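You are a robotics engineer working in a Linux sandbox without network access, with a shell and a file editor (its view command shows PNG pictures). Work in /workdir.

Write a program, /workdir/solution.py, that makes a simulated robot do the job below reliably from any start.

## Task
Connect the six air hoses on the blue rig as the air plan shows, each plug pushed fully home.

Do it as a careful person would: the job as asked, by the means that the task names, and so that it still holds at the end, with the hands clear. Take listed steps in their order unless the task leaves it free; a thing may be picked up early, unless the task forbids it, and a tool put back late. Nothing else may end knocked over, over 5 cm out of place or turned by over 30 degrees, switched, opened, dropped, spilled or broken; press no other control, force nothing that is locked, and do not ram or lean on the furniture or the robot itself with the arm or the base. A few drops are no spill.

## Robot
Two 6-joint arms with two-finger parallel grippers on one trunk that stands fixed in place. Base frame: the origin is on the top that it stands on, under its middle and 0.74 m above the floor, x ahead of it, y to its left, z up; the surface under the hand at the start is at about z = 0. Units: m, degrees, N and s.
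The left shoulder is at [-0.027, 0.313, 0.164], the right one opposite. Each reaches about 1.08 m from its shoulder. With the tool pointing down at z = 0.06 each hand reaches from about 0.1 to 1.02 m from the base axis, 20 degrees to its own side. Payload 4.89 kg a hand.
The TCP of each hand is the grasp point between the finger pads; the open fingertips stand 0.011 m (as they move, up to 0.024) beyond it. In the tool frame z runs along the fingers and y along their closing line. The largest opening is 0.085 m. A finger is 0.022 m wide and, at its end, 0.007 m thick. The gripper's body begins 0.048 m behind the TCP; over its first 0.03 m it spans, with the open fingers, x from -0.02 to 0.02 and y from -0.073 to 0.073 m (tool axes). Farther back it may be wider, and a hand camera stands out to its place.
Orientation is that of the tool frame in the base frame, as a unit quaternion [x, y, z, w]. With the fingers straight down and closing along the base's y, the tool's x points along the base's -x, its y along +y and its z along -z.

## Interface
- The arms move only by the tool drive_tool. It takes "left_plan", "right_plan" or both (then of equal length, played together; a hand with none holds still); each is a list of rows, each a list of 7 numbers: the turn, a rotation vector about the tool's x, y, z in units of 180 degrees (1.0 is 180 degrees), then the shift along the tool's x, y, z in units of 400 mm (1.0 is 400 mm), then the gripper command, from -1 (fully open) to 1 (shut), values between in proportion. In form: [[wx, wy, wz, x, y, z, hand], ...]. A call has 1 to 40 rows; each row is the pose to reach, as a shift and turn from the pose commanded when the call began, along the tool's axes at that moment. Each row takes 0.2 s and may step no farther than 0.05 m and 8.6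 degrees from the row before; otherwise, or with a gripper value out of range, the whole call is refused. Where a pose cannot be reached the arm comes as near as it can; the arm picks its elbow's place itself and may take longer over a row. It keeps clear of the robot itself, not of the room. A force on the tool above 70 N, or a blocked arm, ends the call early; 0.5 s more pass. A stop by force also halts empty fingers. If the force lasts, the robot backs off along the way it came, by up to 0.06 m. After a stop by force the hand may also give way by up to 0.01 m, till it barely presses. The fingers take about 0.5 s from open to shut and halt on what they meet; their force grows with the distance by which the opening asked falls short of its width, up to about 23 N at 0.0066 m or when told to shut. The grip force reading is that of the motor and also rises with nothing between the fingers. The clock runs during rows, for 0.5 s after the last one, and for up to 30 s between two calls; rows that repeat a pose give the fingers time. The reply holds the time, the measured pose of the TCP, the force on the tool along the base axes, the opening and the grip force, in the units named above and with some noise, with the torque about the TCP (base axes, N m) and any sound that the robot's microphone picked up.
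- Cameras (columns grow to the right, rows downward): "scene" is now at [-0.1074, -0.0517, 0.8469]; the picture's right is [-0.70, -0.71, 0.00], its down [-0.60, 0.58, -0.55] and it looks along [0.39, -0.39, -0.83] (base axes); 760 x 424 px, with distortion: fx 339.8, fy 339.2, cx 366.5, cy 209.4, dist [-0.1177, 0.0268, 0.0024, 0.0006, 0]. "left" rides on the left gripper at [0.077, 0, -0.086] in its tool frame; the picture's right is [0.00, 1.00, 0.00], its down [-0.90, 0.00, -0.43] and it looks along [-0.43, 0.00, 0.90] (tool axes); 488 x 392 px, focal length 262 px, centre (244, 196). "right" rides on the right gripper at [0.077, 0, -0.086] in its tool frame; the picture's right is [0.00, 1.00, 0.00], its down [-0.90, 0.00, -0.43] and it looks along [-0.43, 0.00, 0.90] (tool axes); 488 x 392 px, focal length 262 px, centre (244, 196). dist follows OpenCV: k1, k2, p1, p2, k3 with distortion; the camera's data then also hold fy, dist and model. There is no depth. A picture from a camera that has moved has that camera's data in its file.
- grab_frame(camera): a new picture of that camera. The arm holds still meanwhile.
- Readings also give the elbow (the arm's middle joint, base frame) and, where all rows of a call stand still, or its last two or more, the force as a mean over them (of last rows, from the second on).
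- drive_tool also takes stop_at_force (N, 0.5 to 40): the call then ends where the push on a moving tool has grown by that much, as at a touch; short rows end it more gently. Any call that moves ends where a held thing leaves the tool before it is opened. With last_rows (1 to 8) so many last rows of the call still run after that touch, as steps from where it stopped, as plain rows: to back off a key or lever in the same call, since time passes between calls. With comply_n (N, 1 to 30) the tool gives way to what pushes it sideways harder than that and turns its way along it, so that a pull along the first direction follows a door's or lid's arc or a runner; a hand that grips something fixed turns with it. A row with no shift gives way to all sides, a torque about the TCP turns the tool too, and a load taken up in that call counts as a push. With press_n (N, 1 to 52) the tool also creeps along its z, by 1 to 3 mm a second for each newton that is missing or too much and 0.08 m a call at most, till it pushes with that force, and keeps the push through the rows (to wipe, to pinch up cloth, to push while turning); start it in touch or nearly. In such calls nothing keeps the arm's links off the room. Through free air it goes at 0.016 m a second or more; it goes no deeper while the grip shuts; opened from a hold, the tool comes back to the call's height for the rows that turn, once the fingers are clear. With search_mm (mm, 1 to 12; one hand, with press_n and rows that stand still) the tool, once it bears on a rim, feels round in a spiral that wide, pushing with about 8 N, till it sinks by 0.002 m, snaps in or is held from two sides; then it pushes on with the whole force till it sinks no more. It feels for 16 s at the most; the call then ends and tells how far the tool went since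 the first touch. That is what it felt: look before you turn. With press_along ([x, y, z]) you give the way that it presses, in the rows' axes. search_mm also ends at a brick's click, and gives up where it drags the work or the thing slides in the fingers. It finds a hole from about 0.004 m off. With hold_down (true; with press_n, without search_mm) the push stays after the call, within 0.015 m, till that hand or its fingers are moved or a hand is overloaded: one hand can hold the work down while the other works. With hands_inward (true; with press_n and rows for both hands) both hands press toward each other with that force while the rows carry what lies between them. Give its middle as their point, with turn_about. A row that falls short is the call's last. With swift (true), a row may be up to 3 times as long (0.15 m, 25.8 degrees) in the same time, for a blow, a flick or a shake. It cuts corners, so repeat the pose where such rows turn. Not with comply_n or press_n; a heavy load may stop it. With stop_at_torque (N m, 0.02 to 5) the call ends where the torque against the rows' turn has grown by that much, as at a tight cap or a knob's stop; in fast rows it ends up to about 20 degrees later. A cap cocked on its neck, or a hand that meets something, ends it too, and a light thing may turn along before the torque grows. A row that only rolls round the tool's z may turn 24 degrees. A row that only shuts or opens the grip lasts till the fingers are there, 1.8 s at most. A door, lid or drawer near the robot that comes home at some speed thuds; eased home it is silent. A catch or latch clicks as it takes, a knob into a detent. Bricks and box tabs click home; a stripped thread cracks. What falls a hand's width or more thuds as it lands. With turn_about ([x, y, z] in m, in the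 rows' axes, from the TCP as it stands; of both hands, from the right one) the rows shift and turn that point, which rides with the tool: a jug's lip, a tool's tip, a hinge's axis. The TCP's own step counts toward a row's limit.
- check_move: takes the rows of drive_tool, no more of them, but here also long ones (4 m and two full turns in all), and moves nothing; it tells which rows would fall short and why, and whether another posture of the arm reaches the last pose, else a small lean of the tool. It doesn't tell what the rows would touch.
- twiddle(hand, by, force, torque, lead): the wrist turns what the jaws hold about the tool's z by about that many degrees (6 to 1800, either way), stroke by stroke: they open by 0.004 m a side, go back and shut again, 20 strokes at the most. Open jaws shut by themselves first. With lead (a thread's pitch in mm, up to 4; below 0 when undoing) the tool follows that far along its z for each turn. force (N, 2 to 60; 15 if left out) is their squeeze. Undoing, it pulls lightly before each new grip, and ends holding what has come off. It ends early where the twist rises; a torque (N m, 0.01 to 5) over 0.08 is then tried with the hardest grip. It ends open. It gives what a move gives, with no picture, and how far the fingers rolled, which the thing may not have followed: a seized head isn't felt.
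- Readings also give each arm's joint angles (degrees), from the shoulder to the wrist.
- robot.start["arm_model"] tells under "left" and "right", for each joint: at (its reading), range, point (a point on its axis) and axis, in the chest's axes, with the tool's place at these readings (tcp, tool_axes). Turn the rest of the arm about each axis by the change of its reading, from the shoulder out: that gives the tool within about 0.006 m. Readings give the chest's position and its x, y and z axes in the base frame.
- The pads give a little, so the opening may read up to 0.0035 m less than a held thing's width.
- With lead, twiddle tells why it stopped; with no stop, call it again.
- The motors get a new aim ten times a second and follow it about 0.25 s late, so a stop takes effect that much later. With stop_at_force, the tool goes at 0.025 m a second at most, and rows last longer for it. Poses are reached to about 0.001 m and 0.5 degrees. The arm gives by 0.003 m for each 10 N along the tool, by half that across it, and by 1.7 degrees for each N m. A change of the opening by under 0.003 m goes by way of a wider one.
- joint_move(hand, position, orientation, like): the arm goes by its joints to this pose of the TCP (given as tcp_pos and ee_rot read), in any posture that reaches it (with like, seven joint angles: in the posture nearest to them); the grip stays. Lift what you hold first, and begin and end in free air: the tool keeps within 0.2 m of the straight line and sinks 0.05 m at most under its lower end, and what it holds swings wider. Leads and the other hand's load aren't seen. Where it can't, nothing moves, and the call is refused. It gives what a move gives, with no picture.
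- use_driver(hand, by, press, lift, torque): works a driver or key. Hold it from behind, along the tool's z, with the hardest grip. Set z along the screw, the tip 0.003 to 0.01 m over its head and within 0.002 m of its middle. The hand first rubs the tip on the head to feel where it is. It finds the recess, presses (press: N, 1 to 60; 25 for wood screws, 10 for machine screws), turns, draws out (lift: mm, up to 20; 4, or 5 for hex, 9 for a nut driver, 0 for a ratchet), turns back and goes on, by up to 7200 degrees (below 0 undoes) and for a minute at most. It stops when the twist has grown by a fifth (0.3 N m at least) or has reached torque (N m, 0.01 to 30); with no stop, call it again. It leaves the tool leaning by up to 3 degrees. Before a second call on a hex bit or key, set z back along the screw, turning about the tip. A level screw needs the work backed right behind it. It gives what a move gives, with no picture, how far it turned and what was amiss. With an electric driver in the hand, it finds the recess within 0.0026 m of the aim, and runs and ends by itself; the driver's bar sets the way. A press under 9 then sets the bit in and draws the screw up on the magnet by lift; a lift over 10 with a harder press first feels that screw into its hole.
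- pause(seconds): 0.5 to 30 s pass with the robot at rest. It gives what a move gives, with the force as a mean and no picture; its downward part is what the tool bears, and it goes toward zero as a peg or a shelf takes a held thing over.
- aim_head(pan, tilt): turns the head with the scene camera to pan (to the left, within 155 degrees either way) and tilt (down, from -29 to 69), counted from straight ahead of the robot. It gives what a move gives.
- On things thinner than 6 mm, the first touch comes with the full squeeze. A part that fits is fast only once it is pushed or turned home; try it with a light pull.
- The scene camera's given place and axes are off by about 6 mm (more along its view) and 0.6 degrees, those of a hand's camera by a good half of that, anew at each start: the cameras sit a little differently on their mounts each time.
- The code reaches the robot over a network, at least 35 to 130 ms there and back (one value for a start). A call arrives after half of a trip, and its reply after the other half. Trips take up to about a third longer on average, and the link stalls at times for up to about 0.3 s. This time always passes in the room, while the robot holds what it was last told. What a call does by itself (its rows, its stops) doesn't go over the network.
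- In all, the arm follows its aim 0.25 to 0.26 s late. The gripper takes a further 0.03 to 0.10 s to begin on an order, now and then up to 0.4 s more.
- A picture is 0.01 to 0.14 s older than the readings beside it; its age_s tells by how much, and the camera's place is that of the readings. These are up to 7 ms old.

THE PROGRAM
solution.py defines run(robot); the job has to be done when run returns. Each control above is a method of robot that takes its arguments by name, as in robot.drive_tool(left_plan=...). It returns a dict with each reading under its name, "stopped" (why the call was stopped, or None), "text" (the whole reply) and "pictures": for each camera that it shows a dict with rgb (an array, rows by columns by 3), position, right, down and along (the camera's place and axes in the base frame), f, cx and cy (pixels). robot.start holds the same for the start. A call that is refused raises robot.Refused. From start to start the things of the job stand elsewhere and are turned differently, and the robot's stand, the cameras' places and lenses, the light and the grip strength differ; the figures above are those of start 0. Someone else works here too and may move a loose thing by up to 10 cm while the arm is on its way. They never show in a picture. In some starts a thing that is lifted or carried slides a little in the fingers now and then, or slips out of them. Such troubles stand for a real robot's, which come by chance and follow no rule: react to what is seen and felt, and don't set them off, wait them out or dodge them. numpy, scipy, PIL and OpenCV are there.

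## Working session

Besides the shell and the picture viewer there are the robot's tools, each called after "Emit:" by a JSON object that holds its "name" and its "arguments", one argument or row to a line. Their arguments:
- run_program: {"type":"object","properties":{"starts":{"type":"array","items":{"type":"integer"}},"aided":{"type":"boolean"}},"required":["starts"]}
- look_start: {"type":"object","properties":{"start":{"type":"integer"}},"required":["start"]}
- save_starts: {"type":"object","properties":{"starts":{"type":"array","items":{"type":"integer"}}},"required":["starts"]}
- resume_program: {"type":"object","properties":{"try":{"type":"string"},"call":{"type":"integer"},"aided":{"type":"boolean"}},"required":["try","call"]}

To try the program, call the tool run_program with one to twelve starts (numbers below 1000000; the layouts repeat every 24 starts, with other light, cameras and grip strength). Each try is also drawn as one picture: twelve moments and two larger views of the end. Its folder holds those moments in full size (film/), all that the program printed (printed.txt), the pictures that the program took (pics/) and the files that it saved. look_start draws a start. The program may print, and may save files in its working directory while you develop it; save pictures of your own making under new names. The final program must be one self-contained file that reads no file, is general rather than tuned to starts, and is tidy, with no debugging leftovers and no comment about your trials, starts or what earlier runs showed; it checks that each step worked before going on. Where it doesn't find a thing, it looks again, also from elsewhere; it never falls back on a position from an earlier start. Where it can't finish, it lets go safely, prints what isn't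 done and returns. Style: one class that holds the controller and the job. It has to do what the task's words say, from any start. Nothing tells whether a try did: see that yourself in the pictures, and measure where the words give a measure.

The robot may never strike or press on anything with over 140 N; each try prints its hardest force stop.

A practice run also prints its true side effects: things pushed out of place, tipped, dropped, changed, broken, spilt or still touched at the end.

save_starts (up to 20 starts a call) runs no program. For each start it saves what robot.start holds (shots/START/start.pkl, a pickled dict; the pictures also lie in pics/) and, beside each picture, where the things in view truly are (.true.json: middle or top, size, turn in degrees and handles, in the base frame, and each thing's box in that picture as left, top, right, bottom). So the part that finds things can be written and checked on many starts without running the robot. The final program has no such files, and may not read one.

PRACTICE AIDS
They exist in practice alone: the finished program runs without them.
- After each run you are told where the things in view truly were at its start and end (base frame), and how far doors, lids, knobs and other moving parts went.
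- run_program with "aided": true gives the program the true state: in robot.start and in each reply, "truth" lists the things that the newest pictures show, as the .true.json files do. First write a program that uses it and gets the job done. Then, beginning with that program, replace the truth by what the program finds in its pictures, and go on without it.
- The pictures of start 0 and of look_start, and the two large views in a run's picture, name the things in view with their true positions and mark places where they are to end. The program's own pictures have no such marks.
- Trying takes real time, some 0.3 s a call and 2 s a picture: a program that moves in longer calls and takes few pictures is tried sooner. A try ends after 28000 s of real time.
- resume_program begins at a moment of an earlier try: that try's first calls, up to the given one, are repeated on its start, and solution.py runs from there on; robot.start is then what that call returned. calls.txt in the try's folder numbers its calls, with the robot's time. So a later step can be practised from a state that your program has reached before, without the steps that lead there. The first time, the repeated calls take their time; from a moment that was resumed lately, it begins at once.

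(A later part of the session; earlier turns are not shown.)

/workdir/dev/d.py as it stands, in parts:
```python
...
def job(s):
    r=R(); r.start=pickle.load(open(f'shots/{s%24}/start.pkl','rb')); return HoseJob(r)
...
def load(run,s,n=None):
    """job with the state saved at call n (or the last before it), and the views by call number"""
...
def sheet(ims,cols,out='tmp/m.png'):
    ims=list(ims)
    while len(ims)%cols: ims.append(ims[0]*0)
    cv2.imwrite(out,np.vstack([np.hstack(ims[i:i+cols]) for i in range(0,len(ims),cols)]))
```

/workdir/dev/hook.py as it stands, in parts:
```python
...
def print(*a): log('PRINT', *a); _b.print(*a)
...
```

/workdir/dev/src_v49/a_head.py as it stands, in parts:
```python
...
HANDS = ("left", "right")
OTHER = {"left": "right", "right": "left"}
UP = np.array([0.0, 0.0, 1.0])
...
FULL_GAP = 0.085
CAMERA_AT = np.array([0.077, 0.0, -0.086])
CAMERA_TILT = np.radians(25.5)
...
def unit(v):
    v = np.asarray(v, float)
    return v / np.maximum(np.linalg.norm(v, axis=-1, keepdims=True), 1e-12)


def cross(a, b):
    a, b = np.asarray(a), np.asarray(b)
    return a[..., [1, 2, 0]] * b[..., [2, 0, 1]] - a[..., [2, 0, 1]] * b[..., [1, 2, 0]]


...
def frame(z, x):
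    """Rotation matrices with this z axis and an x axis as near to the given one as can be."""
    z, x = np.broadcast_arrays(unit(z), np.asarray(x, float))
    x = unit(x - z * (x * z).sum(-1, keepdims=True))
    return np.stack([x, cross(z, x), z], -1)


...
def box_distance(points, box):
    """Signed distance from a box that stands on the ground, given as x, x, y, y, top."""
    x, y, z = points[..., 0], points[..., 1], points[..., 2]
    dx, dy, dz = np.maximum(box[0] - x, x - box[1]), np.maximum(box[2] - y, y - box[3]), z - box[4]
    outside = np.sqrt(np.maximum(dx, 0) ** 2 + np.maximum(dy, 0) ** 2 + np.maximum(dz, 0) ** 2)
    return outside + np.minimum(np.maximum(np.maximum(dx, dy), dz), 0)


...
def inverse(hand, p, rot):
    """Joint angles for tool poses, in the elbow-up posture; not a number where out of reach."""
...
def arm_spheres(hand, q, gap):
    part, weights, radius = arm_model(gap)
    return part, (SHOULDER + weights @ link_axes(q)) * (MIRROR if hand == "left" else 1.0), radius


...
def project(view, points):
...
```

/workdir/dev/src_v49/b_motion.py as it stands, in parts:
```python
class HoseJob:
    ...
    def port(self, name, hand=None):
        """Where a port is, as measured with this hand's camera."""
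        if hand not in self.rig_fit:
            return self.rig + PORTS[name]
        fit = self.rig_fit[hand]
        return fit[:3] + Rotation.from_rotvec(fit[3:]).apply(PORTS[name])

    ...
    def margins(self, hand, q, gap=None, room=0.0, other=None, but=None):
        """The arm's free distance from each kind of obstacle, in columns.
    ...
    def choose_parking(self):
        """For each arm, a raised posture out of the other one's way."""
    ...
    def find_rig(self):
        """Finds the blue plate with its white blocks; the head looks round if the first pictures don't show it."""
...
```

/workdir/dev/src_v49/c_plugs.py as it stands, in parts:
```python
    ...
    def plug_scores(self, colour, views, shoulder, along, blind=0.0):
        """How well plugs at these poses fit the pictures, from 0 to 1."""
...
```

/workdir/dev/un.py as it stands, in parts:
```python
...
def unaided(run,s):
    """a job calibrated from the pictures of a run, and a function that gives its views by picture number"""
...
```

```bash
cd /workdir && sed -n 150,710p src/e_job.py | head -c 29500
```

```text
    def pinned(self, plug, views):
        """Whether pictures from well apart show the plug: two of them clearly, or three less so."""
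        scores = np.array([self.plug_scores(plug.colour, [view], plug.shoulder, plug.along) for view in views])
        backs = unit([view.pos - plug.middle for view in views])[scores > (0.35 if (scores > 0.35).sum() > 2 else 0.5)]
        return np.abs(backs @ backs.T).min(initial=1) < 0.9

    def sight_plug(self, hand, colour, pointing=-0.4 * UP):
        """Measures the pose of a hose's free or offered plug, from close by. Returns the pictures, or None if it isn't there."""
        guess, views = self.loose[colour], []
        self.use(hand, GRASP_GAP)
        for count in (2, 3, 4, 5):
            targets = guess.shoulder + np.outer([0, -0.015, -0.03], guess.along)
            targets = np.vstack([targets, guess.middle + 0.45 * guess.doubt * heading(np.arange(0, 360, 120))])
            views = self.close_views(hand, targets, lambda back: 1.5 * (back @ guess.along) ** 2, (5, 20, 32, 45, 60, 80), views, count)
            plugs = self.find_plugs(colour, views, guess.middle, np.full(3, max(guess.doubt, 0.03)), False, 4, pointing)
            for plug in plugs:
                if self.pinned(plug, views):
                    self.note_loose(plug)
                    return views
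            if plugs and plugs[0].score > 0.4:
                guess = plug_at(colour, plugs[0].shoulder, plugs[0].along, doubt=max(guess.doubt * 0.7, 0.03))
            elif count > 2:
                break
        return None

    def sight_loose(self, colour):
        """Picks the hand for the free end of a hose whose other plug is home and takes a close look with it."""
        if colour not in self.loose:
            self.search_loose(colour)
        option = self.choose_pick(HANDS, colour, [])
        hand = option.hand if option else self.working
        views = self.sight_plug(hand, colour)
        if views is None:
            self.mistaken.append((colour, self.loose.pop(colour).middle))
            raise Failed("the free %s plug was not where it was expected" % colour)
        self.note_lying([self.loose[colour]], plug_at(colour, self.home(colour)[0][0], -UP), views)
        self.hoses[colour] = thinned(self.lying[colour].line)
        return hand, views

    def search_loose(self, colour):
        """Looks for the free plug of a half connected hose everywhere within the hose's reach."""
        base = self.home(colour)[0][0] * LEVEL
        views = self.views_round(self.nearest_hand(base), base + 0.14 * heading(np.arange(0, 360, 30)) + 0.02 * UP, (0.4, 0.46), (50, 65, 85), 4)
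        plugs = []
        for height, size, lying in ((0.07, (0.1, 0.1, 0.063), False), (0.07, (0.31, 0.31, 0.063), False), (0.007, (0.31, 0.31, 0), True)):
            plugs += self.find_plugs(colour, views, base + height * UP, size, lying, 5) if views else []
        if not plugs:
            raise Failed("the free %s plug was not found" % colour)
        plug = max(plugs, key=lambda plug: plug.score - self.doubted(plug))
        self.note_loose(plug_at(colour, plug.shoulder, plug.along, doubt=0.04))

    def search_held(self, hold):
        """Looks for the plug that a hand offers everywhere round and under that hand. Says whether it was found."""
        colour, hand = hold.plug.colour, OTHER[hold.hand]
        size = np.array([0.12, 0.12, 0.12] if self.home(colour) else [0.16, 0.16, 0.22])
        centre = self.held_pose(hold, self.joints(hold.hand))[0] - (size[2] - 0.08) * UP
        targets = centre + 0.6 * size * np.array(list(product((-1, 1), repeat=3)))
        views = self.views_round(hand, targets, (0.33, 0.4, 0.47), (5, 20, 35, 50), 3)
        plugs = self.find_plugs(colour, views, centre, size, False) if views else []
        if plugs:
            self.note_loose(plug_at(colour, plugs[0].shoulder, plugs[0].along, doubt=0.04))
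        return bool(plugs)

    def sight_offer(self, hold):
        """Measures the pose of the plug that a hand offers, and returns the pictures."""
        colour, taker = hold.plug.colour, OTHER[hold.hand]
        expected, firm = self.loose[colour], self.home(colour) and self.holds(hold) and hold.part != "hose"
        views = self.sight_plug(taker, colour, expected.along * (1.0 if firm and not hold.turned else 0.6))
        if not views and firm and hold.part == "sleeve" and not hold.turned:
            hold.turned = True
            return []
        views = views or (self.search_held(hold) and self.sight_plug(taker, colour))
        self.check_holds()
        if not views:
            hold.unseen += 1
            if hold.unseen == 3:
                self.set_down()
            raise Failed("the offered %s plug was not seen" % colour)
        plug = self.loose[colour]
        plug.inward = side_toward(plug.along, expected.inward if self.home(colour) else UP, 0.3)
        if not self.home(colour) and hold.plug.tail == HOSE_LENGTH:
            shoulder, axes = self.held_pose(hold, self.joints(hold.hand))
            self.hoses[colour] = thinned(self.trace(plug, plug_at(colour, shoulder, axes[:, 2]), views))
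        return views

    def note_loose(self, plug):
        """Records where the plug is that is to be taken next, and the hose that leads to it."""
        self.loose[plug.colour], self.hoses[plug.colour] = plug, self.hose_to(plug)

    def note_held(self):
        """Records where the hose in the hands is."""
        hold = list(self.held.values())[-1]
        colour = hold.plug.colour
        if len(self.held) == 1:
            self.note_loose(self.offered(hold, self.joints(hold.hand)))
        else:
            shoulder, axes = self.held_pose(hold, self.joints(hold.hand))
            self.loose.pop(colour, None)
            self.hoses[colour] = self.hose_to(plug_at(colour, shoulder, axes[:, 2]))

    # ------------------------------------------------------------------ handling a plug

    def sight_again(self, option, views):
        """The pose of what is to be gripped, from one more picture taken just before it."""
        plug, view = option.plug, self.look(option.hand)
        if plug.tail < HOSE_LENGTH:
            shifts = np.arange(-0.008, 0.0081, 0.001)[:, None] * option.frame[:, 1]
            points = plug.shoulder + shifts[:, None] - np.outer([0.039, 0.047, 0.055], plug.along)
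            scores = self.hose_evidence(plug.colour, [view], points, plug.along).mean(-1)
            shoulder, along, score = plug.shoulder + shifts[scores.argmax()], plug.along, scores.max()
        else:
            prior = self.lying_prior(plug.middle[2] < 0.01)
            shoulder, along = self.fit_plug(plug.colour, views + [view], plug.shoulder, plug.along, prior)
            score = sample(self.tint(view, plug.colour), project(view, shoulder - np.outer([0.005, 0.012, 0.019], along))).max()
            shoulder, along = laid_flat(shoulder, along, 0.0015)
        if score < 0.25 and visible(view, plug.middle, plug.colour) > 0.9:
            raise Failed("the %s hose is no longer there" % plug.colour)
        return shoulder, along

    def take(self, option, views):
        """Goes in to grip, and records how the thing sits in the fingers."""
        hand, rot = option.hand, option.frame @ option.axes
        self.use(hand, GRASP_GAP)
        try:
            self.go(hand, inverse(hand, option.plug.shoulder + option.frame @ option.at - LEAD_IN * rot[:, 2], rot), room=0.02)
            shoulder, along = self.sight_again(option, views) if views else (option.plug.shoulder, option.plug.along)
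            axes = frame(along, option.frame[:, 0])
            goal, rot = shoulder + axes @ option.at, axes @ option.axes
            self.line(hand, goal - 0.03 * rot[:, 2], rot, hold=0, stop_at_force=8)
            if not self.line(hand, goal, step=0.005, hold=2, stop_at_force=8):
                self.line(hand, self.aim[hand][0] - 0.001 * rot[:, 2])
            p, rot = self.pose(hand)
            if np.linalg.norm(p - goal) < 0.004:
                self.line(hand, gap=0.0, hold=1)
            if not self.holds(option):
                self.let_go(hand)
                raise Failed("the %s hose was missed" % option.plug.colour)
        except Failed:
            self.missed.append(option)
            raise
        flat = [1, 0, 1]
        option.at, option.axes = (p - shoulder) @ axes * flat, frame(rot[:, 2] @ axes * flat, rot[:, 0] @ axes * flat)
        self.held[hand] = option

    def holds(self, hold):
        """Whether the fingers have what they were meant to take."""
        excess = self.state[hold.hand + "_finger_gap"] - WIDTHS[hold.part]
        return self.gap[hold.hand] == 0 and -0.0035 < excess < 0.0015

    def let_go(self, hand):
        """Opens the fingers a little and takes them away."""
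        self.held.pop(hand, None)
        self.line(hand, gap=GRASP_GAP - 0.002, hold=1)
        self.shift(hand, -RELEASE * self.aim[hand][1][:, 2], hold=0, stop_at_force=8)
        self.withdraw(hand)

    def check_holds(self):
        """Notes which hands have lost their plug."""
        for hand, hold in list(self.held.items()):
            gap, colour = self.state[hand + "_finger_gap"], hold.plug.colour
            if gap < 0.002:
                self.give_up(hand)
                raise Failed("the %s hose slipped from the %s hand" % (colour, hand))
            if not self.holds(hold):
                hold.ready = False

    def give_up(self, hand):
        """Lets a plug go where it will."""
        colour, place = self.held[hand].plug.colour, self.aim[hand][0] * LEVEL
        self.let_go(hand)
        self.loose.pop(colour, None)
        if self.held:
            self.note_held()
        elif not self.home(colour):
            self.hoses.pop(colour, None)
            self.fallen[colour] = place

    def haul(self, steps, speed=0.6):
        """Moves the hands that hold a hose through these steps."""
        whole = self.follow(steps, speed)
        self.check_holds()
        if self.state["stopped"]:
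            hand = max(steps, key=lambda hand: np.linalg.norm(self.state[hand + "_contact_force"]))
            if not self.withdraw(hand):
                self.give_up(hand)
                raise Failed("the %s hand was caught and has let go" % hand)
            self.check_holds()
        self.note_held()
        if not whole:
            raise Failed("the hose was held up on the way")

    def carry(self, entries):
        """Takes the hose to the first of these goals that can be reached, and returns that entry."""
        entry, steps, twist = self.plan_carry(entries)
        self.haul(steps)
        self.twist = twist
        return entry

    def lift(self, hold):
        steps = self.lifting(hold, self.joints(hold.hand))
        if steps is not None and len(steps) > 1:
            self.haul({hold.hand: steps}, 0.4)

    def snapped(self):
        return "snap" in str(self.state.get("heard"))

    def find_hole(self, hand, over, axes):
        """Taps round a port with the plug, which may have pivoted in the fingers, till its tip sinks in.

        The hand is at over when the tip should touch the port's mouth. Returns whether the hole was found.
        """
        spots = np.stack(np.meshgrid(np.arange(-34, 35), np.arange(-8, 9)), -1).reshape(-1, 2) * 0.0005
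        raised = PIVOT - np.sqrt(PIVOT ** 2 - spots[:, 0] ** 2)
        prior = 3 * np.log1p(((spots[:, 0] + 0.001) / 0.004) ** 2) + (spots[:, 1] / 0.001) ** 2
        cost, touches, rot, flat = prior, np.zeros((0, 3)), self.aim[hand][1], 0.0
        for count in range(16):
            k, hover = cost.argmin(), np.append(touches[:, 2], 0).min() - 0.003
            spot, sunk = over + axes[:, :2] @ spots[k], 0.005 + raised[k]
            rows = np.vstack([self.aim[hand][0] * LEVEL + (over[2] - hover) * UP]
                             + [spot - depth * UP for depth in np.r_[hover, np.arange(hover, sunk + 0.0035, 0.001)]])
            self.drive({hand: (rows, np.tile(rot, (len(rows), 1, 1)))}, stop_at_force=3 + 0.15 * count)
            touches = np.vstack([touches, (self.aim[hand][0] - over) @ axes])
            if flat + 0.0012 < touches[-1, 2] < sunk:
                self.line(hand, self.aim[hand][0] * LEVEL + rows[-1, 2] * UP, rot, step=0.001, stop_at_force=6)
            self.check_holds()
            if over[2] - self.aim[hand][0][2] > sunk:
                return True
            if touches[-1, 2] < -0.012:
                break
            misfit = touches[:, 2] - np.interp(distances(spots, touches[:, :2]), *MOUTH)
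            level = np.median(misfit, -1, keepdims=True)
            cost = prior + ((level[:, 0] - raised) / 0.0013) ** 2 + 4 * np.log1p(((misfit - level) / 0.0008) ** 2).sum(-1)
            flat = level[cost.argmin(), 0]
        return False

    def press(self, hold, level):
        """Presses a plug that has entered its port till it goes no further, and says whether it has snapped in.

        The hand is at this level when the plug is home. Something may be under the fingertips,
        so they take the sleeve higher up for each further push.
        """
        hand, snapped = hold.hand, self.snapped()
        for count, rise in enumerate((0.008, 0.006, 0)):
            self.line(hand, self.aim[hand][0] * LEVEL + (level - 0.011) * UP, step=0.002, stop_at_force=22)
            snapped, height = snapped or self.snapped(), self.aim[hand][0][2] - level
            if not rise or (count and height < 0.0012 if snapped else not -0.003 < height < 0.019):
                break
            level, hold.at = level + rise, hold.at - rise * UP
            self.line(hand, gap=0.02, hold=1)
            self.line(hand, self.aim[hand][0] * LEVEL + (level + max(height, 0)) * UP, step=0.004)
            self.line(hand, gap=0.0, hold=1)
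        return snapped

    def push_home(self, hold, port):
        """Feels the held plug into its port and presses it home. Says whether that worked."""
        hand, home = hold.hand, self.port(port, hold.hand)
        axes = frame(-UP, self.aim[hand][1] @ hold.axes[0])
        seated, rot = home + axes @ hold.at, axes @ hold.axes
        arrived = self.line(hand, seated + (STEM[1] + 0.006) * UP, rot, step=0.01, hold=2, stop_at_force=8)
        self.check_holds()
        found = arrived and self.find_hole(hand, seated + STEM[1] * UP, axes)
        if found:
            # The hole sets a pivoted plug straight again.
            aside = axes @ ((self.aim[hand][0] - seated) @ axes * (0.15, 0.7, 0))
            self.line(hand, seated + aside + 0.016 * UP, step=0.002, hold=0, stop_at_force=15)
            if self.press(hold, seated[2]):
                return True
        if arrived and (not found or self.aim[hand][0][2] < seated[2]):
            hold.ready, hold.turned = False, True
        else:
            self.blocked.append((port, axes[:, 0]))
        self.line(hand, self.aim[hand][0] * LEVEL + (seated[2] + DESCENT[0]) * UP, step=0.005, stop_at_force=14)
        self.check_holds()
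        return False

    def set_down(self):
        """Takes what the hands hold over the bare table if they can, lowers it and lets it go."""
        while self.held:
            hold = list(self.held.values())[-1]
            with suppress(Failed, self.robot.Refused):
                if len(self.held) == 2:
                    self.release(hold)
                else:
                    self.carry(self.resting_places(hold))
            if self.held.pop(hold.hand, None):
                for _ in range(2):
                    if not self.shift(hold.hand, -0.35 * UP, stop_at_force=4):
                        break
                self.held[hold.hand] = hold
                self.give_up(hold.hand)

    # ------------------------------------------------------------------ a hose that is caught in the card

    def by_corner(self, side, x, inset, z):
        """A grid by a front corner of the card: so far behind its front edge, inside its side edge, and high."""
        grid = np.stack(np.meshgrid(x, side * (CARD_SIDE - np.array(inset)), z), -1).reshape(-1, 3)
        return self.card.place + grid @ self.card.axes.T

    def corner_run(self, colour, side, views, x, inset, azimuths, length):
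        """The straight bit of hose from a point of such a grid that shows best: how surely, where it ends, and its way."""
        ways = heading(azimuths) * (1, side, 1) @ self.card.axes.T
        points = self.by_corner(side, x, inset, (0.003, 0.009))[:, None, None] + np.linspace(0, length, 5)[:, None] * ways[:, None]
        scores = self.hose_evidence(colour, views, points, ways[:, None]).min(-1)
        i, k = np.unravel_index(scores.argmax(), scores.shape)
        return scores[i, k], points[i, k, -1] * LEVEL + WIDTHS["hose"] / 2 * UP, ways[k]

    def wedged(self, side, views):
        """How surely a hose runs into the card's fold near a corner and comes out at its side, and its colour."""
        def score(colour):
            inside, outside, past = [self.corner_run(colour, side, views, *run)[0] for run in (
                ((-0.002, 0.002), np.arange(0.008, 0.06, 0.002), np.arange(150, 211, 10), 0.016),
                ((0.004, 0.008, 0.012), np.arange(-0.03, 0.005, 0.002), np.arange(90, 240, 10), 0.008),
                (np.arange(-0.008, 0.007, 0.002), 0, np.arange(240, 291, 10), 0.018))]
            return min(inside, outside) - past

        return max((score(colour), colour) for colour in PLAN)

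    def hold_card(self, side):
        """Presses the card's foot to the table with the fingertips, from one side. Returns the places on the way in."""
        hand, grid = HANDS[side < 0], np.meshgrid((0.06, 0.08, 0.1), (60, 90, 120), np.radians((30, 45, 60)), np.arange(0, 360, 45))
        back, azimuth, lean, roll = np.reshape(grid, (4, -1))
        out = heading(azimuth) * (1, side, 1) @ self.card.axes.T
        rots = frame(-out * np.sin(lean)[:, None] - UP * np.cos(lean)[:, None], out) @ frame(UP, heading(roll))
        tips = self.by_corner(side, 0, 0.014, 0.003) + np.outer(back, self.card.axes[:, 0])
        tips[:, 2] += np.abs(rots[:, 2, :2]) @ (0.011, 0.007)
        ways = (tips - finger_reach(0) * rots[..., 2])[:, None] + [0.01 * UP + 0.05 * side * self.card.axes[:, 1], 0.01 * UP, 0 * UP]
        q = np.nan_to_num(inverse(hand, ways, rots[:, None]))
        margins = self.margins(hand, q, 0.001, other=self.parking[OTHER[hand]])[..., 1:11]
        part, centres, radius = arm_spheres(hand, q, 0.001)
        margins[..., 5] = (np.minimum(self.off_card(centres, 0.012), centres[..., 2] + 0.003) - radius)[..., part > 2].min(-1)
        room = margins.min((1, 2))
        k = np.argmax(np.minimum(room, 0.006) - 0.01 * lean - 0.03 * back)
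        if room[k] < -0.002:
            raise Failed("no way to hold the card")
        self.use(hand, GRASP_GAP)
        self.go(hand, q[k, 0], 0.02)
        self.line(hand, gap=0.0)
        arrived = self.line(hand, ways[k, 1], step=0.01, stop_at_force=4)
        if not arrived or self.line(hand, ways[k, 2] - 0.008 * UP, step=0.002, stop_at_force=5):
            self.leave_card(hand, ways[k])
            raise Failed("the card was missed")
        self.line(hand, hold=7, press_n=40, press_along=(-rots[k, 2]).tolist(), hold_down=True)
        return ways[k]

    def leave_card(self, hand, way):
        for point in way[[1, 1, 0]]:
            self.line(hand, point, step=0.01)
        self.gap[hand] = GRASP_GAP

    def pull_free(self, hand, colour, side, views):
        """Draws a hose slowly along the card's fold and says whether it has come out at the corner."""
        _, point, way = self.corner_run(colour, side, views, -0.008, np.arange(0.004, 0.06, 0.002), np.arange(110, 211, 5), 0.02)
        pull, other = self.by_corner(side, -0.02, -0.07, 0.006)[0] - point, self.joints(OTHER[hand])
        handles = [plug_at(colour, point + 0.047 * along, along, tail=0.1) for along in (way, -way)]
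        options = [option for handle in handles for option in self.grasps(hand, handle, "hose", self.strewn(handle), other)]
        for option in options:
            p, rot = forward(hand, option.q)
            room = self.clearance(hand, inverse(hand, p + np.linspace(0, pull, 6), rot[None]), gap=GRASP_GAP)
            option.cost += self.misses(option) + 2 * (room < 0).sum() + 6 * rot[2, 2]
        if not options:
            raise Failed("no way to take the %s hose at the card" % colour)
        self.take(min(options, key=lambda option: option.cost), views)
        del self.held[hand]
        whole = all(self.line(hand, point, step=0.001, hold=3, stop_at_force=30)
                    for point in self.aim[hand][0] + np.linspace(pull / 5, pull, 5))
        free = whole and self.state[hand + "_finger_gap"] > 0.002 and np.linalg.norm(self.state[hand + "_contact_force"]) < 3.5
        self.let_go(hand)
        return free

    def clear_corner(self, side):
        """Frees a hose that is wedged in a corner of the card, while the other hand holds the card. Says whether there was one."""
        hand, way, targets = HANDS[side < 0], None, self.by_corner(side, (-0.04, 0.01), (-0.02, 0.04), 0.005)
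        corner, suspect = self.by_corner(side, 0, 0, 0), self.wedged(side, self.overview)
        near = any(distances(hose.line, corner).min() < 0.03 for hose in self.lying.values())
        for _ in range(5 if near or suspect[0] > 0.02 else 0):
            try:
                self.use(hand, FULL_GAP)
                views = self.close_views(hand, targets, lambda back: -2 * back[:, 2] + 6 * ramp(back[:, 0], 0, 1), (45, 60, 75, 88), [])
                if way is None:
                    score, colour = max(suspect, self.wedged(side, views))
                    if score < 0.2:
                        break
                    way = self.hold_card(-side)
                if self.pull_free(hand, colour, side, views):
                    break
            except Failed as trouble:
                print("%s; trying again" % trouble)
        if way is not None:
            self.leave_card(OTHER[hand], way)
        return way is not None

    # ------------------------------------------------------------------ the job

    def pick_up(self, colour):
        """Takes a hose from the table, or its free end from wherever that has come to rest."""
        hand, views = (self.sight_loose if self.home(colour) else self.sight_lying)(colour)
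        if colour != self.next_hose():
            return
        option = self.choose_pick([hand], colour, views)
        if option is None:
            raise Failed("no way to take the %s hose" % colour)
        self.take(option, views)
        self.fitter, self.twist = option.fitter, 0.0
        self.lying.pop(colour, None)

    def pass_on(self, hold):
        """One hand offers a plug and the other takes it."""
        colour, taker = hold.plug.colour, OTHER[hold.hand]
        self.twist *= len(self.home(colour))
        self.carry(self.meetings(hold))
        views = self.sight_offer(hold)
        options = self.catches(taker, self.loose[colour], self.hoses[colour], self.joints(hold.hand), self.twist)
        if not options:
            raise Failed("no way to take the offered %s plug" % colour)
        self.take(options[0], views)
        if self.home(colour) or np.linalg.norm(self.aim[taker][0] - self.aim[hold.hand][0]) < 0.45 * hold.plug.tail:
            self.let_go(hold.hand)
        self.note_held()

    def fit(self, hold):
        """Pushes a plug home, while the other hand holds the other end if that isn't home yet."""
        hand, colour = hold.hand, hold.plug.colour
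        hold.ready, hold.tried = not hold.tried, True
        starts = [(self.held[name], self.joints(name)) for name in (hand, OTHER[hand]) if name in self.held]
        port = self.carry(self.fittings(starts, self.twist, 100))[2]
        if not self.push_home(hold, port):
            raise Failed("the %s plug did not go in" % colour)
        self.seated[port] = colour
        del self.held[hand]
        if self.held:
            self.note_held()
        else:
            self.loose.pop(colour)
            self.hoses[colour] = hose_curve(self.port(port), -UP, self.port(twin_port(port)), -UP)
        self.let_go(hand)
        self.plans.clear()
        if not self.held:
            self.inspect()

    def release(self, hold):
        """Lets one end of a hose go, if that can be done from where it would hang from the other hand anyway."""
        try:
            self.carry(self.partings(hold))
        finally:
            if len(self.held) == 2:
                self.give_up(hold.hand)

    def work_on(self, colour):
        """Does the next step with a hose."""
        holds = sorted(self.held.values(), key=lambda hold: (hold.ready, hold.hand != self.fitter))
        if not holds:
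            return self.pick_up(colour)
        hold = holds[0]
        if len(holds) == 1:
            self.lift(hold)
            self.use(hold.hand, 0.0)
        if hold.ready and hold.hand == self.fitter and len(holds) == len(self.free_ports(colour)):
            self.fit(hold)
        elif len(holds) == 1:
            self.pass_on(hold)
        else:
            self.release(hold)

    def next_hose(self):
        """The hose to work on: one that is begun, else the next in the plan, unless another lies over its ports."""
        def rank(colour):
            return self.failures[colour] // 5 - 2 * len(self.home(colour))

        for hold in self.held.values():
            return hold.plug.colour
        waiting = [colour for colour in PLAN if not self.connected(colour) and self.failures[colour] < 20]
        if not waiting:
            return None
        first = min(waiting, key=rank)
        span = np.linspace(*[self.port(name)[:2] for name in PLAN[first]], 12)
        across = [colour for colour in waiting if colour in self.lying
                  and (distances(self.lying[colour].outline[:, :2], span).min(-1) < 0.025).sum() > 2]
        return min(across + [first], key=rank)

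    def prepare(self):
        self.find_rig()
        self.choose_parking()
        views = []
        for hand in HANDS[::-1]:
            self.use(hand, FULL_GAP)
            views += self.calibrate(hand)
        if not self.rig_fit:
            raise Failed("the ports were not found")
        self.find_card(views)
        self.find_hoses()
        self.find_card(views + self.overview)
        if any([self.clear_corner(side) for side in (1, -1)]):
            self.find_hoses()
            self.find_card(self.overview)

    def connect_all(self):
        for _ in range(200):
            colour = self.next_hose()
            if colour is None:
                return
            try:
                self.work_on(colour)
            except (Failed, self.robot.Refused) as trouble:
                print("%s; trying again" % trouble)
                self.failures[colour] += 1
                self.plans.clear()
                if self.failures[colour] % 5 == 0:
                    self.set_down()

    def seat_scores(self, name, shoulders, views):
        """How plainly the best picture shows a plug home in its port, and how well all show it at each of these places."""
        together, *single = [self.plug_scores(self.seated[name], some, shoulders, 0 * shoulders - UP)
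                             for some in [views] + [[view] for view in views]]
        return np.max(single, 0)[:2].max(), together

    def check_seat(self, name, views):
        """Takes a plug as not connected unless it shows home in its port; in doubt, the hand looks closer."""
        colour, shoulders = self.seated[name], self.port(name, self.working) + np.outer(np.arange(0.001, 0.032, 0.002), UP)
        plain, scores = self.seat_scores(name, shoulders, views)
        if plain < 0.5 or scores.max() > scores[:2].max() + 0.2:
            views = views + self.views_round(self.working, shoulders[[0, -1]], (0.26, 0.33), (30, 45, 65), 3)
            plain, scores = self.seat_scores(name, shoulders, views)
        bare = max(self.port_scores(view, 0.003)[name].max() for view in views) if plain < 0.4 else 0
        raised = scores.max() > scores[:2].max() + 0.3
        if raised or plain < np.interp(bare, (0.6, 0.8), (0.15, 0.4)):
            print("the %s plug is not home in port %s" % (colour, name))
            del self.seated[name]
            self.loose.pop(colour, None)
            self.hoses.pop(colour, None)
            if raised and self.home(colour):
                self.note_loose(plug_at(colour, shoulders[scores.argmax()], -UP))

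    def inspect(self):
        """Looks the rig over: checks every plug, and notes how the hoses and the card stand."""
        hand, targets = self.working, np.array([self.port(name) + rise * UP for name in PORTS for rise in (0, 0.14)])
        views = self.views_round(hand, targets, (0.36, 0.42), (30, 45, 65), 4)
        if not views:
            return
        self.find_card(views)
        for colour in filter(self.connected, PLAN):
            line = self.trace(*[plug_at(colour, self.port(name, hand), -UP) for name in PLAN[colour]], views)
            if self.hose_evidence(colour, views, line, unit(np.gradient(line, axis=0))).mean() > 0.25:
                self.hoses[colour] = thinned(line)
        for name in list(self.seated):
            self.check_seat(name, views)

    def run(self):
        try:
            self.prepare()
            self.connect_all()
        except (Failed, self.robot.Refused) as trouble:
            print("giving up: %s" % trouble)
  
```

```bash
cd /workdir && cat dev/d.py | head -40 && cat dev/ver2.py && cat > tmp/sh62.py <<'EOF'
exec(open('/workdir/dev/un.py').read())
j=job(62) if False else None
import pickle
p=json.load(open('runs/049_start62/pics/000_scene.json')); print({k:v for k,v in p.items()})
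im=cv2.imread('runs/049_start62/pics/000_scene.png')
R=np.array([p['right'],p['down'],p['along']]); pos=np.array(p['position'])
K=np.array([[p['f'],0,p['cx']],[0,p.get('fy',p['f']),p['cy']],[0,0,1]])
rig=np.array([0.354,-0.46,0])
im=cv2.resize(im,None,fx=2,fy=2)
def pr(P):
    c=(P-pos)@R.T
    ok=c[:,2]>0.1
    u=cv2.projectPoints(c[ok].astype(float),np.zeros(3),np.zeros(3),K,np.array(p['dist'],float))[0][:,0]*2
    return u[np.abs(c[ok,:2]/c[ok,2:]).max(1)<1.5]
for x,y in ((-0.495,-0.12),(-0.495,-0.6)):
    for u in pr(np.array([rig+(x,y,z) for z in np.arange(-0.74,0.92,0.02)])): cv2.circle(im,tuple(u.astype(int)),2,(0,0,255),-1)
for z in (0,0.35):
    for u in pr(np.array([rig+(x,-0.12,z) for x in np.arange(-1.2,-0.495,0.02)])): cv2.circle(im,tuple(u.astype(int)),2,(0,255,0),-1)
cv2.imwrite('tmp/sh.png',im)
fs=sorted([f for f in glob.glob('runs/049_start62/pics/*right.json')],key=lambda f:int(f.split('/')[-1].split('_')[0]))
for f in fs:
    p=json.load(open(f)); ax=np.array([p['right'],p['down'],p['along']])
    y=ax[0]; c,s=np.cos(CAMERA_TILT),np.sin(CAMERA_TILT)
    z=c*ax[2]-s*ax[1]; x=np.cross(y,z); rot=frame(z,x); tcp=np.array(p['position'])-rot@CAMERA_AT
    q=inverse('right',tcp,rot); part,P,r=arm_spheres('right',q,0.03)
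    d=box_distance(P-rig,(-1.5,-0.495,-0.6,-0.12,0.92))-r
    if d.min()<0.12: print(f.split('/')[-1],np.degrees(q).round(),d.min().round(3),part[d.argmin()],P[d.argmin()].round(2))
EOF
python3 tmp/sh62.py; sed -n 215,235p src/a_head.py
```

```text
import os; os.environ["OPENBLAS_NUM_THREADS"]="1"
import pickle,sys,time,os,glob
os.chdir('/workdir/tmp'); exec(''.join(open(f).read() for f in sorted(glob.glob('/workdir/src/*.py')))); os.chdir('/workdir')
np.set_printoptions(precision=4, suppress=True, linewidth=200)
class R: pass
def job(s):
    r=R(); r.start=pickle.load(open(f'shots/{s%24}/start.pkl','rb')); return HoseJob(r)
def fixv(j,v):
    v.clear=v.clear.astype(np.float32)/255; h,w=v.clear.shape; v.maps={}
    v.to_robot=cv2.resize(v.to_robot.astype(np.float32)/127,(w,h),interpolation=cv2.INTER_NEAREST) if hasattr(v,'to_robot') else v.clear*2
    px=np.stack(np.meshgrid(np.arange(1.5,w,4),np.arange(1.5,h,4)),-1)
    v.range=cv2.resize(j.sight_range(v.pos,rays(v,px)).astype(np.float32),(w,h))
def data(s):
    f=sorted(glob.glob(f'runs/01[4-6]_start{s}/data.pkl'))[-1]; d=pickle.load(open(f,'rb')); j=job(s)
    j.rig,j.rig_fit,j.mount=d['rig'],d['fit'],d['mount']; j.card=card_at(j.rig+(0.135,0,0),0.0,0.12)
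    for v in d['views']: fixv(j,v)
    j.choose_parking()
    for h in HANDS: j.balance(h,[v for v in d['views'] if v.camera==h]); j.aim[h]=forward(h,j.parking[h])
    return j,d['views']
STARTS=[0,2,6,7,8,12,13,14,21]
_D={}
def allviews(f):
    if not os.path.exists(f+'/views.pkl'): return pickle.load(open(f+'/data.pkl','rb'))['views']
    out=[]; h=open(f+'/views.pkl','rb')
    while True:
        try: out.append(pickle.load(h))
        except Exception: return out
def load(run,s,n=None):
    """job with the state saved at call n (or the last before it), and the views by call number"""
    f=f'runs/{run:03d}_start{s}'
    if f not in _D: _D[f]=dict(views=allviews(f))
    d=_D[f]; j=job(s)
    st=sorted(glob.glob(f+'/state*.pkl')); st=[x for x in st if n is None or int(x[-8:-4])<=n][-1]
    vars(j).update(pickle.load(open(st,'rb')))
    for h in j.held.values(): h.turned=getattr(h,'turned',False)
    j.mistaken=[m for m in j.mistaken if len(m)==2]
    if j.card is None: j.card=card_at(j.rig+(0.135,0,0),0.0,0.12)
    V={}
    for v in d['views']:
        if v.clear.dtype==np.uint8:
# plug heights in the last pictures of an unaided run; writes crops of all twelve ports
exec(open('/workdir/dev/d.py').read())
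import json
run=int(sys.argv[1])
def view(j,f):
    p=json.load(open(f[:-4]+'.json')); p['rgb']=cv2.imread(f)[...,::-1].copy(); cam=f[:-4].split('_')[-1]
    u,_,vt=np.linalg.svd(np.array([p['right'],p['down'],p['along']],float))
    v=SimpleNamespace(camera=cam,rgb=p['rgb'],given=(np.array(p['position'],float),u@vt),lens=np.array([[p['f'],0,p['cx']-.5],[0,p['f'],p['cy']-.5],[0,0,1]]),dist=np.zeros(5),maps={},n=int(f.split('/')[-1].split('_')[0]))
    j.place(v,j.mount[cam]); v.clear=np.ones(v.rgb.shape[:2],np.float32); v.clear[240:,:170]=0; v.clear[240:,318:]=0; v.to_robot=v.clear*2; j.note_range(v); return v
rows=[]
for s in map(int,sys.argv[2:]):
    j=job(s); j.find_rig()
    fs=sorted([f for f in glob.glob(f'runs/{run:03d}_start{s}/pics/*.png') if 'scene' not in f and not f.split('/')[-1].startswith('000')],key=lambda f:int(f.split('/')[-1].split('_')[0]))
    hand=fs[-1][:-4].split('_')[-1]
    cal=iter([f for f in fs if hand in f.split('/')[-1]][:7])
    j.look_at=lambda *a,**k: view(j,next(cal))
    assert j.calibrate(hand)
    views=[view(j,f) for f in fs[-4:]]
    rises=np.arange(-0.002,0.02,0.0005); out=[]; ims=[]
    for c,ports in PLAN.items():
        for n in ports:
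            sh=j.port(n,hand)+rises[:,None]*UP
            sc=j.plug_scores(c,views,sh,0*sh-UP); k=sc.argmax()
            def prior(p,a): return np.r_[(p-j.port(n,hand))[:2]/0.0002,a[:2]/0.005]
            per=[j.plug_scores(c,[v],sh[k],-UP) for v in views]
            good=[v for v,x in zip(views,per) if x>0.6*max(per)]
            p,a=j.fit_plug(c,good,sh[k],-UP,prior)
            out.append('%s:%.1f(%.1f)'%(c[0:3],1000*(p-j.port(n,hand))[2],sc[k]))
            v=max(views,key=lambda v: j.plug_scores(c,[v],sh[k],-UP)*np.hypot(*unit(v.pos-sh[k])[:2]))
            m=j.port(n,hand)+0.012*UP; up=project(v,m+0.01*UP)-project(v,m); z=0.022*v.lens[0,0]/np.linalg.norm(v.pos-m)
            M=cv2.getRotationMatrix2D(tuple(project(v,m)),np.degrees(np.arctan2(up[0],-up[1])),55/z); M[:,2]+=np.array([55,62])-project(v,m)
            im=cv2.warpAffine(v.rgb,M,(110,124),flags=cv2.INTER_CUBIC)[...,::-1].copy(); cv2.putText(im,'%d %s'%(s,n),(2,11),0,0.36,(255,0,255),1); ims.append(im)
    print(s,' '.join(out),flush=True); rows+=ims
sheet(rows,12)
{'position': [-0.1123, -0.0627, 0.8528], 'right': [-0.7953, -0.6062, 0.0], 'down': [-0.4778, 0.6269, -0.6154], 'along': [0.373, -0.4894, -0.7882], 'f': 328.5, 'cx': 366.5, 'cy': 209.4, 'fy': 327.9, 'dist': [-0.1177, 0.0268, 0.0024, 0.0006, 0], 'model': 'radial', 'age_s': 0.054}
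012_right.json [  8. -31. 137. 116. 116. 145.] 0.087 2.0 [-0.16 -0.43  0.53]
149_right.json [ 22. -40. 124.  82. 122.  24.] 0.014 2.0 [-0.2  -0.5   0.49]
284_right.json [-102.    2.  129.   48.   47.  -84.] 0.082 3.0 [-0.02 -0.72  0.33]
337_right.json [ 55. -19. 128.  65. 140.  39.] 0.049 2.0 [-0.09 -0.48  0.57]
458_right.json [ 15. -19. 141.  97. 102.  10.] 0.096 2.0 [-0.08 -0.44  0.57]
492_right.json [  3. -59. 133. 120.  41. 145.] 0.1 2.0 [-0.3  -0.42  0.38]
500_right.json [ 58. -11.  85. 104. 111.  93.] 0.101 2.0 [-0.06 -0.44  0.58]
503_right.json [ 19. -27. 107. 113.  45. -46.] 0.054 2.0 [-0.13 -0.46  0.54]
527_right.json [ 63. -17. 141. 209.  90.  92.] 0.047 2.0 [-0.08 -0.49  0.57]
546_right.json [  3. -28. 112.  75.  35. -47.] 0.107 2.0 [-0.14 -0.41  0.54]
551_right.json [  73.  -12.  119.  165.  119. -164.] 0.061 2.0 [-0.11 -0.46  0.58]
698_right.json [144. -49. 118.  43. 150. -61.] 0.053 1.0 [-0.03 -0.54  0.16]
701_right.json [ 163.  -19.  117.   41.  139. -158.] 0.059 3.0 [-0.21 -0.48  0.52]
705_right.json [109. -17. 131.  74. 152. 134.] 0.033 2.0 [-0.05 -0.59  0.57]
777_right.json [ 54. -19. 128.  65. 140.  39.] 0.051 2.0 [-0.09 -0.48  0.57]
797_right.json [ 63. -12. 122. 107. 122.  25.] 0.085 2.0 [-0.06 -0.46  0.58]
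844_right.json [ 97. -37.  94.  72. 114. 132.] 0.015 2.0 [-0.06 -0.69  0.51]
846_right.json [140.  -3. 103.  38. 129. 113.] 0.047 1.0 [-0.04 -0.54  0.16]
848_right.json [ 99. -46. 135.  98. 136. -28.] 0.035 1.0 [-0.06 -0.55  0.27]
871_right.json [115. -16. 125.  61. 148. 142.] 0.048 2.0 [-0.03 -0.59  0.57]
894_right.json [ 73. -13. 159. 218. 114. -40.] 0.056 2.0 [-0.12 -0.47  0.58]
951_right.json [  4. -62. 132.  89. 116. -19.] 0.091 2.0 [-0.32 -0.43  0.36]
    table = np.array(
        chain(0, [-0.13], [0.02], 0.062, 4)
        + chain(1, [0, 0.05], [0, 0.155], 0.062, 3) + chain(1, [0, 0.138, 0.05], [0, 0.138, 0.375], 0.052, 7)
        + chain(2, [0, 0.02, 0.425], [0, 0.155, 0.425], 0.062, 3)
        + chain(2, [0, 0.007, 0.425, 0.06], [0, 0.007, 0.425, 0.35], 0.042, 7)
        + chain(3, [0, -0.013, 0.425, 0.392], [0, 0.095, 0.425, 0.392], 0.043, 3)
        + chain(3, wrist[:4] + [-0.015], wrist[:4] + [0.06], 0.043, 3)
        + chain(3, wrist + [-0.02], wrist + [0.10], 0.042, 4)
        + [[part, *wrist, 0.242 + z, x, y, radius] for part, x, y, z, radius in hand])
    return table[:, 0], table[:, 1:9], table[:, 9]


def arm_spheres(hand, q, gap):
    part, weights, radius = arm_model(gap)
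    return part, (SHOULDER + weights @ link_axes(q)) * (MIRROR if hand == "left" else 1.0), radius


def arms_apart(hand, q, gap, other, other_gap):
    """How much farther than need be the two arms are from each other, for rows of joint angles of both."""
    spheres = []
    for part, centres, radius in (arm_spheres(hand, q, gap), arm_spheres(OTHER[hand], other, other_gap)):
```

View /workdir/tmp/sh.png

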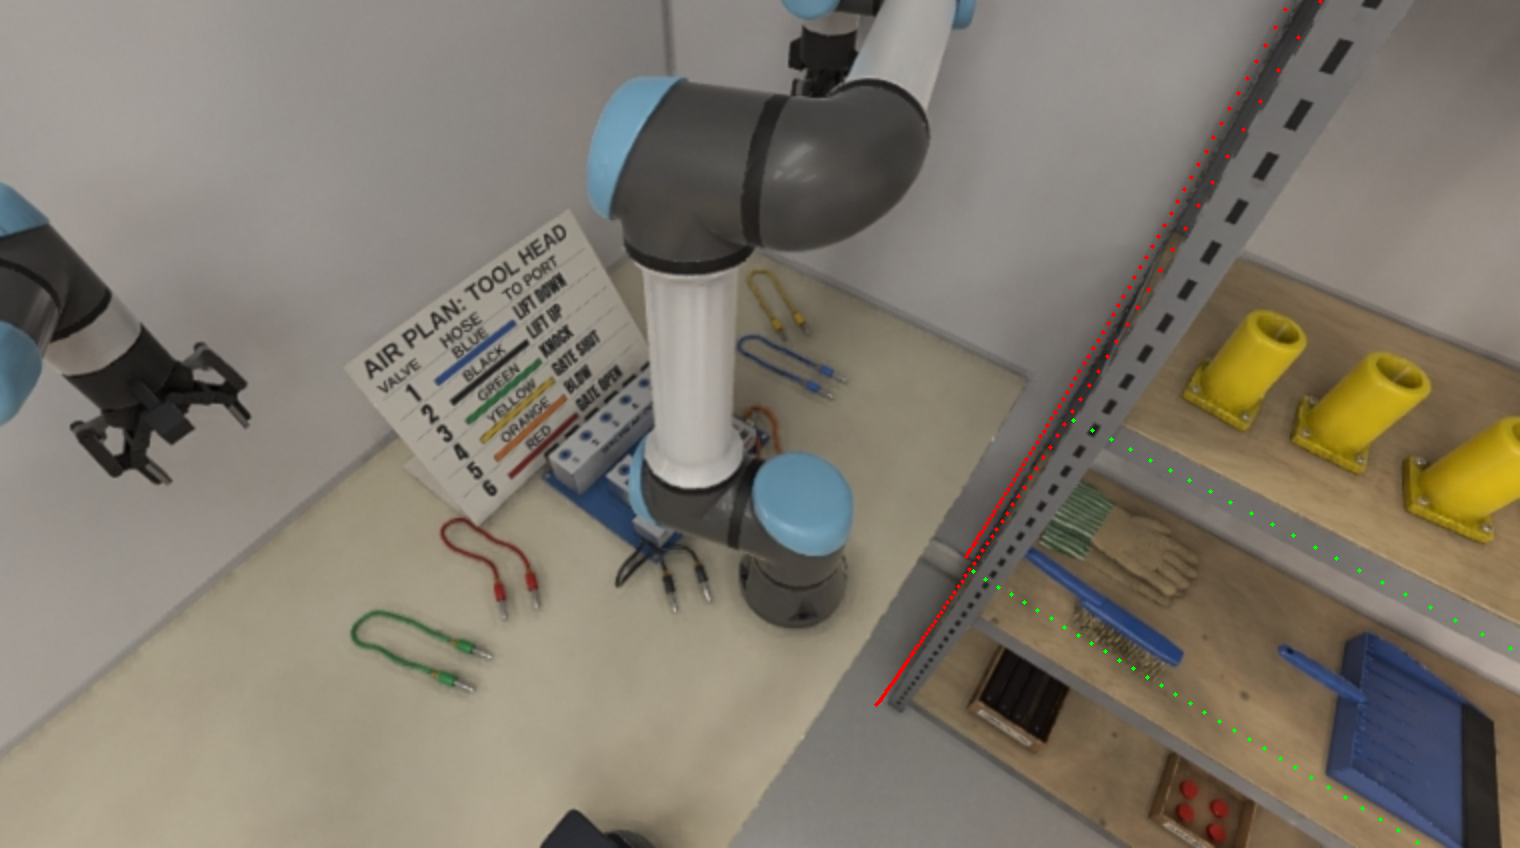

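```bash
cd /workdir && cat > tmp/raise.py <<'EOF'
exec(open('/workdir/dev/un.py').read())
ims=[]
for s,c,n in ((69,'red','GATE OPEN'),(63,'blue','1')):
    j,F,V=unaided(49,s); row=[]
    for k in sorted(F):
        if k<0.4*max(F): continue
        v=V(k); hand=v.camera; m=j.port(n,hand)+0.012*UP
        b=unit(v.pos-m); d=np.linalg.norm(v.pos-m); px=project(v,m)
        if not(20<px[0]<468 and 20<px[1]<372) or b[2]>0.8 or d>0.46 or (m-v.pos)@v.rot[2]<0: continue
        rises=np.arange(-0.002,0.008,0.0005); sh=j.port(n,hand)+rises[:,None]*UP
        sc=j.plug_scores(c,[v],sh,0*sh-UP)
        if sc.max()<0.45: continue
        up=project(v,m+0.01*UP)-px; z=0.022*v.lens[0,0]/d
        M=cv2.getRotationMatrix2D(tuple(px),np.degrees(np.arctan2(up[0],-up[1])),55/z); M[:,2]+=np.array([55,62])-px
        im=cv2.warpAffine(v.rgb,M,(110,124),flags=cv2.INTER_CUBIC)[...,::-1].copy(); cv2.putText(im,'%d %d %.0f'%(s,k,np.degrees(np.arcsin(b[2]))),(2,11),0,0.36,(255,0,255),1); row.append(im)
    row=row[:36]; ims+=row+[0*row[0]]*(-len(row)%12)
sheet(ims,12)
EOF
timeout 200 python3 tmp/raise.py; grep -ho "plug middle \[[^]]*\]" runs/04[56]_start*/*.txt 2>/dev/null | wc -l; ls runs/045_start0 runs/045_start0/pics | head -20; grep -n -i "snap" runs/04[0-5]_start0/printed.txt | head -20
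```

```text
0ls: cannot access 'runs/045_start0': No such file or directory
ls: cannot access 'runs/045_start0/pics': No such file or directory
```

View /workdir/tmp/m.png

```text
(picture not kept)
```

```bash
cd /workdir && cat > tmp/park.py <<'EOF'
exec(open('/workdir/dev/d.py').read())
Z=(-0.11,0.09,-0.13,0.13,0.17)
seen=set()
for s in range(24):
    j=job(s); j.find_rig(); key=tuple((j.rig[:2]*20).round())
    if key in seen: continue
    seen.add(key); j.choose_parking(); out=[]
    for h in HANDS:
        part,P,r=arm_spheres(h,j.parking[h],FULL_GAP)
        d=(box_distance(P-j.rig,Z)-r)
        out.append('%s %s hose %.3f base %.3f shelf %.3f'%(h,np.degrees(j.parking[h]).round(),d[part>0].min(),d[part==0].min(),j.margins(h,j.parking[h],other=j.parking[OTHER[h]])[5]))
    print(s,j.rig[:2],*out)
EOF
timeout 200 python3 tmp/park.py; grep -n "def use" -A14 src/*.py | cut -d- -f3-
```

```text
0 [ 0.35  -0.565] left [  0. -10.  60.  50.  90.   0.] hose 0.661 base 0.812 shelf 0.897 right [-90.   0.  40.  85.  90.   0.] hose -0.033 base 0.119 shelf 0.149
1 [ 0.36 -0.36] left [  0. -10.  60.  50.  90.   0.] hose 0.468 base 0.615 shelf 0.693 right [-100.  -10.   60.   50.   90.    0.] hose -0.025 base 0.128 shelf 0.100
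4 [ 0.25  -0.015] left [-20. -10.  60.  50.  90.   0.] hose 0.100 base 0.253 shelf 0.418 right [-10. -20.  60.  85.  90.   0.] hose 0.071 base 0.224 shelf 0.103
8 [ 0.305 -0.015] left [-30. -10.  60.  50.  90.   0.] hose 0.118 base 0.272 shelf 0.404 right [-10. -20.  60.  85.  90.   0.] hose 0.101 base 0.244 shelf 0.048
9 [ 0.265 -0.065] left [-20. -10.  60.  50.  90.   0.] hose 0.152 base 0.305 shelf 0.451 right [-20. -10.  60.  95.  90.   0.] hose 0.028 base 0.182 shelf 0.165
12 [ 0.21 -0.01] left [-20. -10.  60.  50.  90.   0.] hose 0.092 base 0.241 shelf 0.440 right [  0. -10.  60.  95.  90.   0.] hose 0.069 base 0.221 shelf 0.209
14 [ 0.355 -0.455] left [  0. -10.  60.  50.  90.   0.] hose 0.556 base 0.706 shelf 0.787 right [-120.  -10.   60.   50.   90.    0.] hose -0.011 base 0.123 shelf 0.032
23 [ 0.265 -0.11 ] left [-10. -10.  60.  50.  90.   0.] hose 0.195 base 0.349 shelf 0.481 right [-30. -10.  60.  95.  90.   0.] hose -0.013 base 0.142 shelf 0.174
src/e_job.py:4:    def use(self, hand, gap):
        """Gives this hand the room to work, unless the other one holds something."""
        if self.gap[OTHER[hand]] > 0:
            self.park(OTHER[hand])
        self.working, self.gap[hand] = hand, gap

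    def nearest_hand(self, place):
        return min(self.rig_fit, key=lambda hand: np.linalg.norm(self.body(hand)[0, :3] - place) + 0.1 * self.rng.random())

    def survey(self, side):
        """Pictures that cover the table on one side of the rig."""
        x, y = np.mgrid[-0.36:0.18:0.03, -0.015:0.53:0.03]
        spots = self.rig + np.stack([x, side * y, 0 * x + SLEEVE[2]], -1).reshape(-1, 3)
        spots = spots[np.min([self.off_rig(spots * LEVEL), self.off_card(spots), off_spheres(spots, self.feet())], 0) > 0.01]
        near, seen, tried = distances(spots, spots) < 0.16, np.zeros(len(spots)), np.zeros(len(spots))
```

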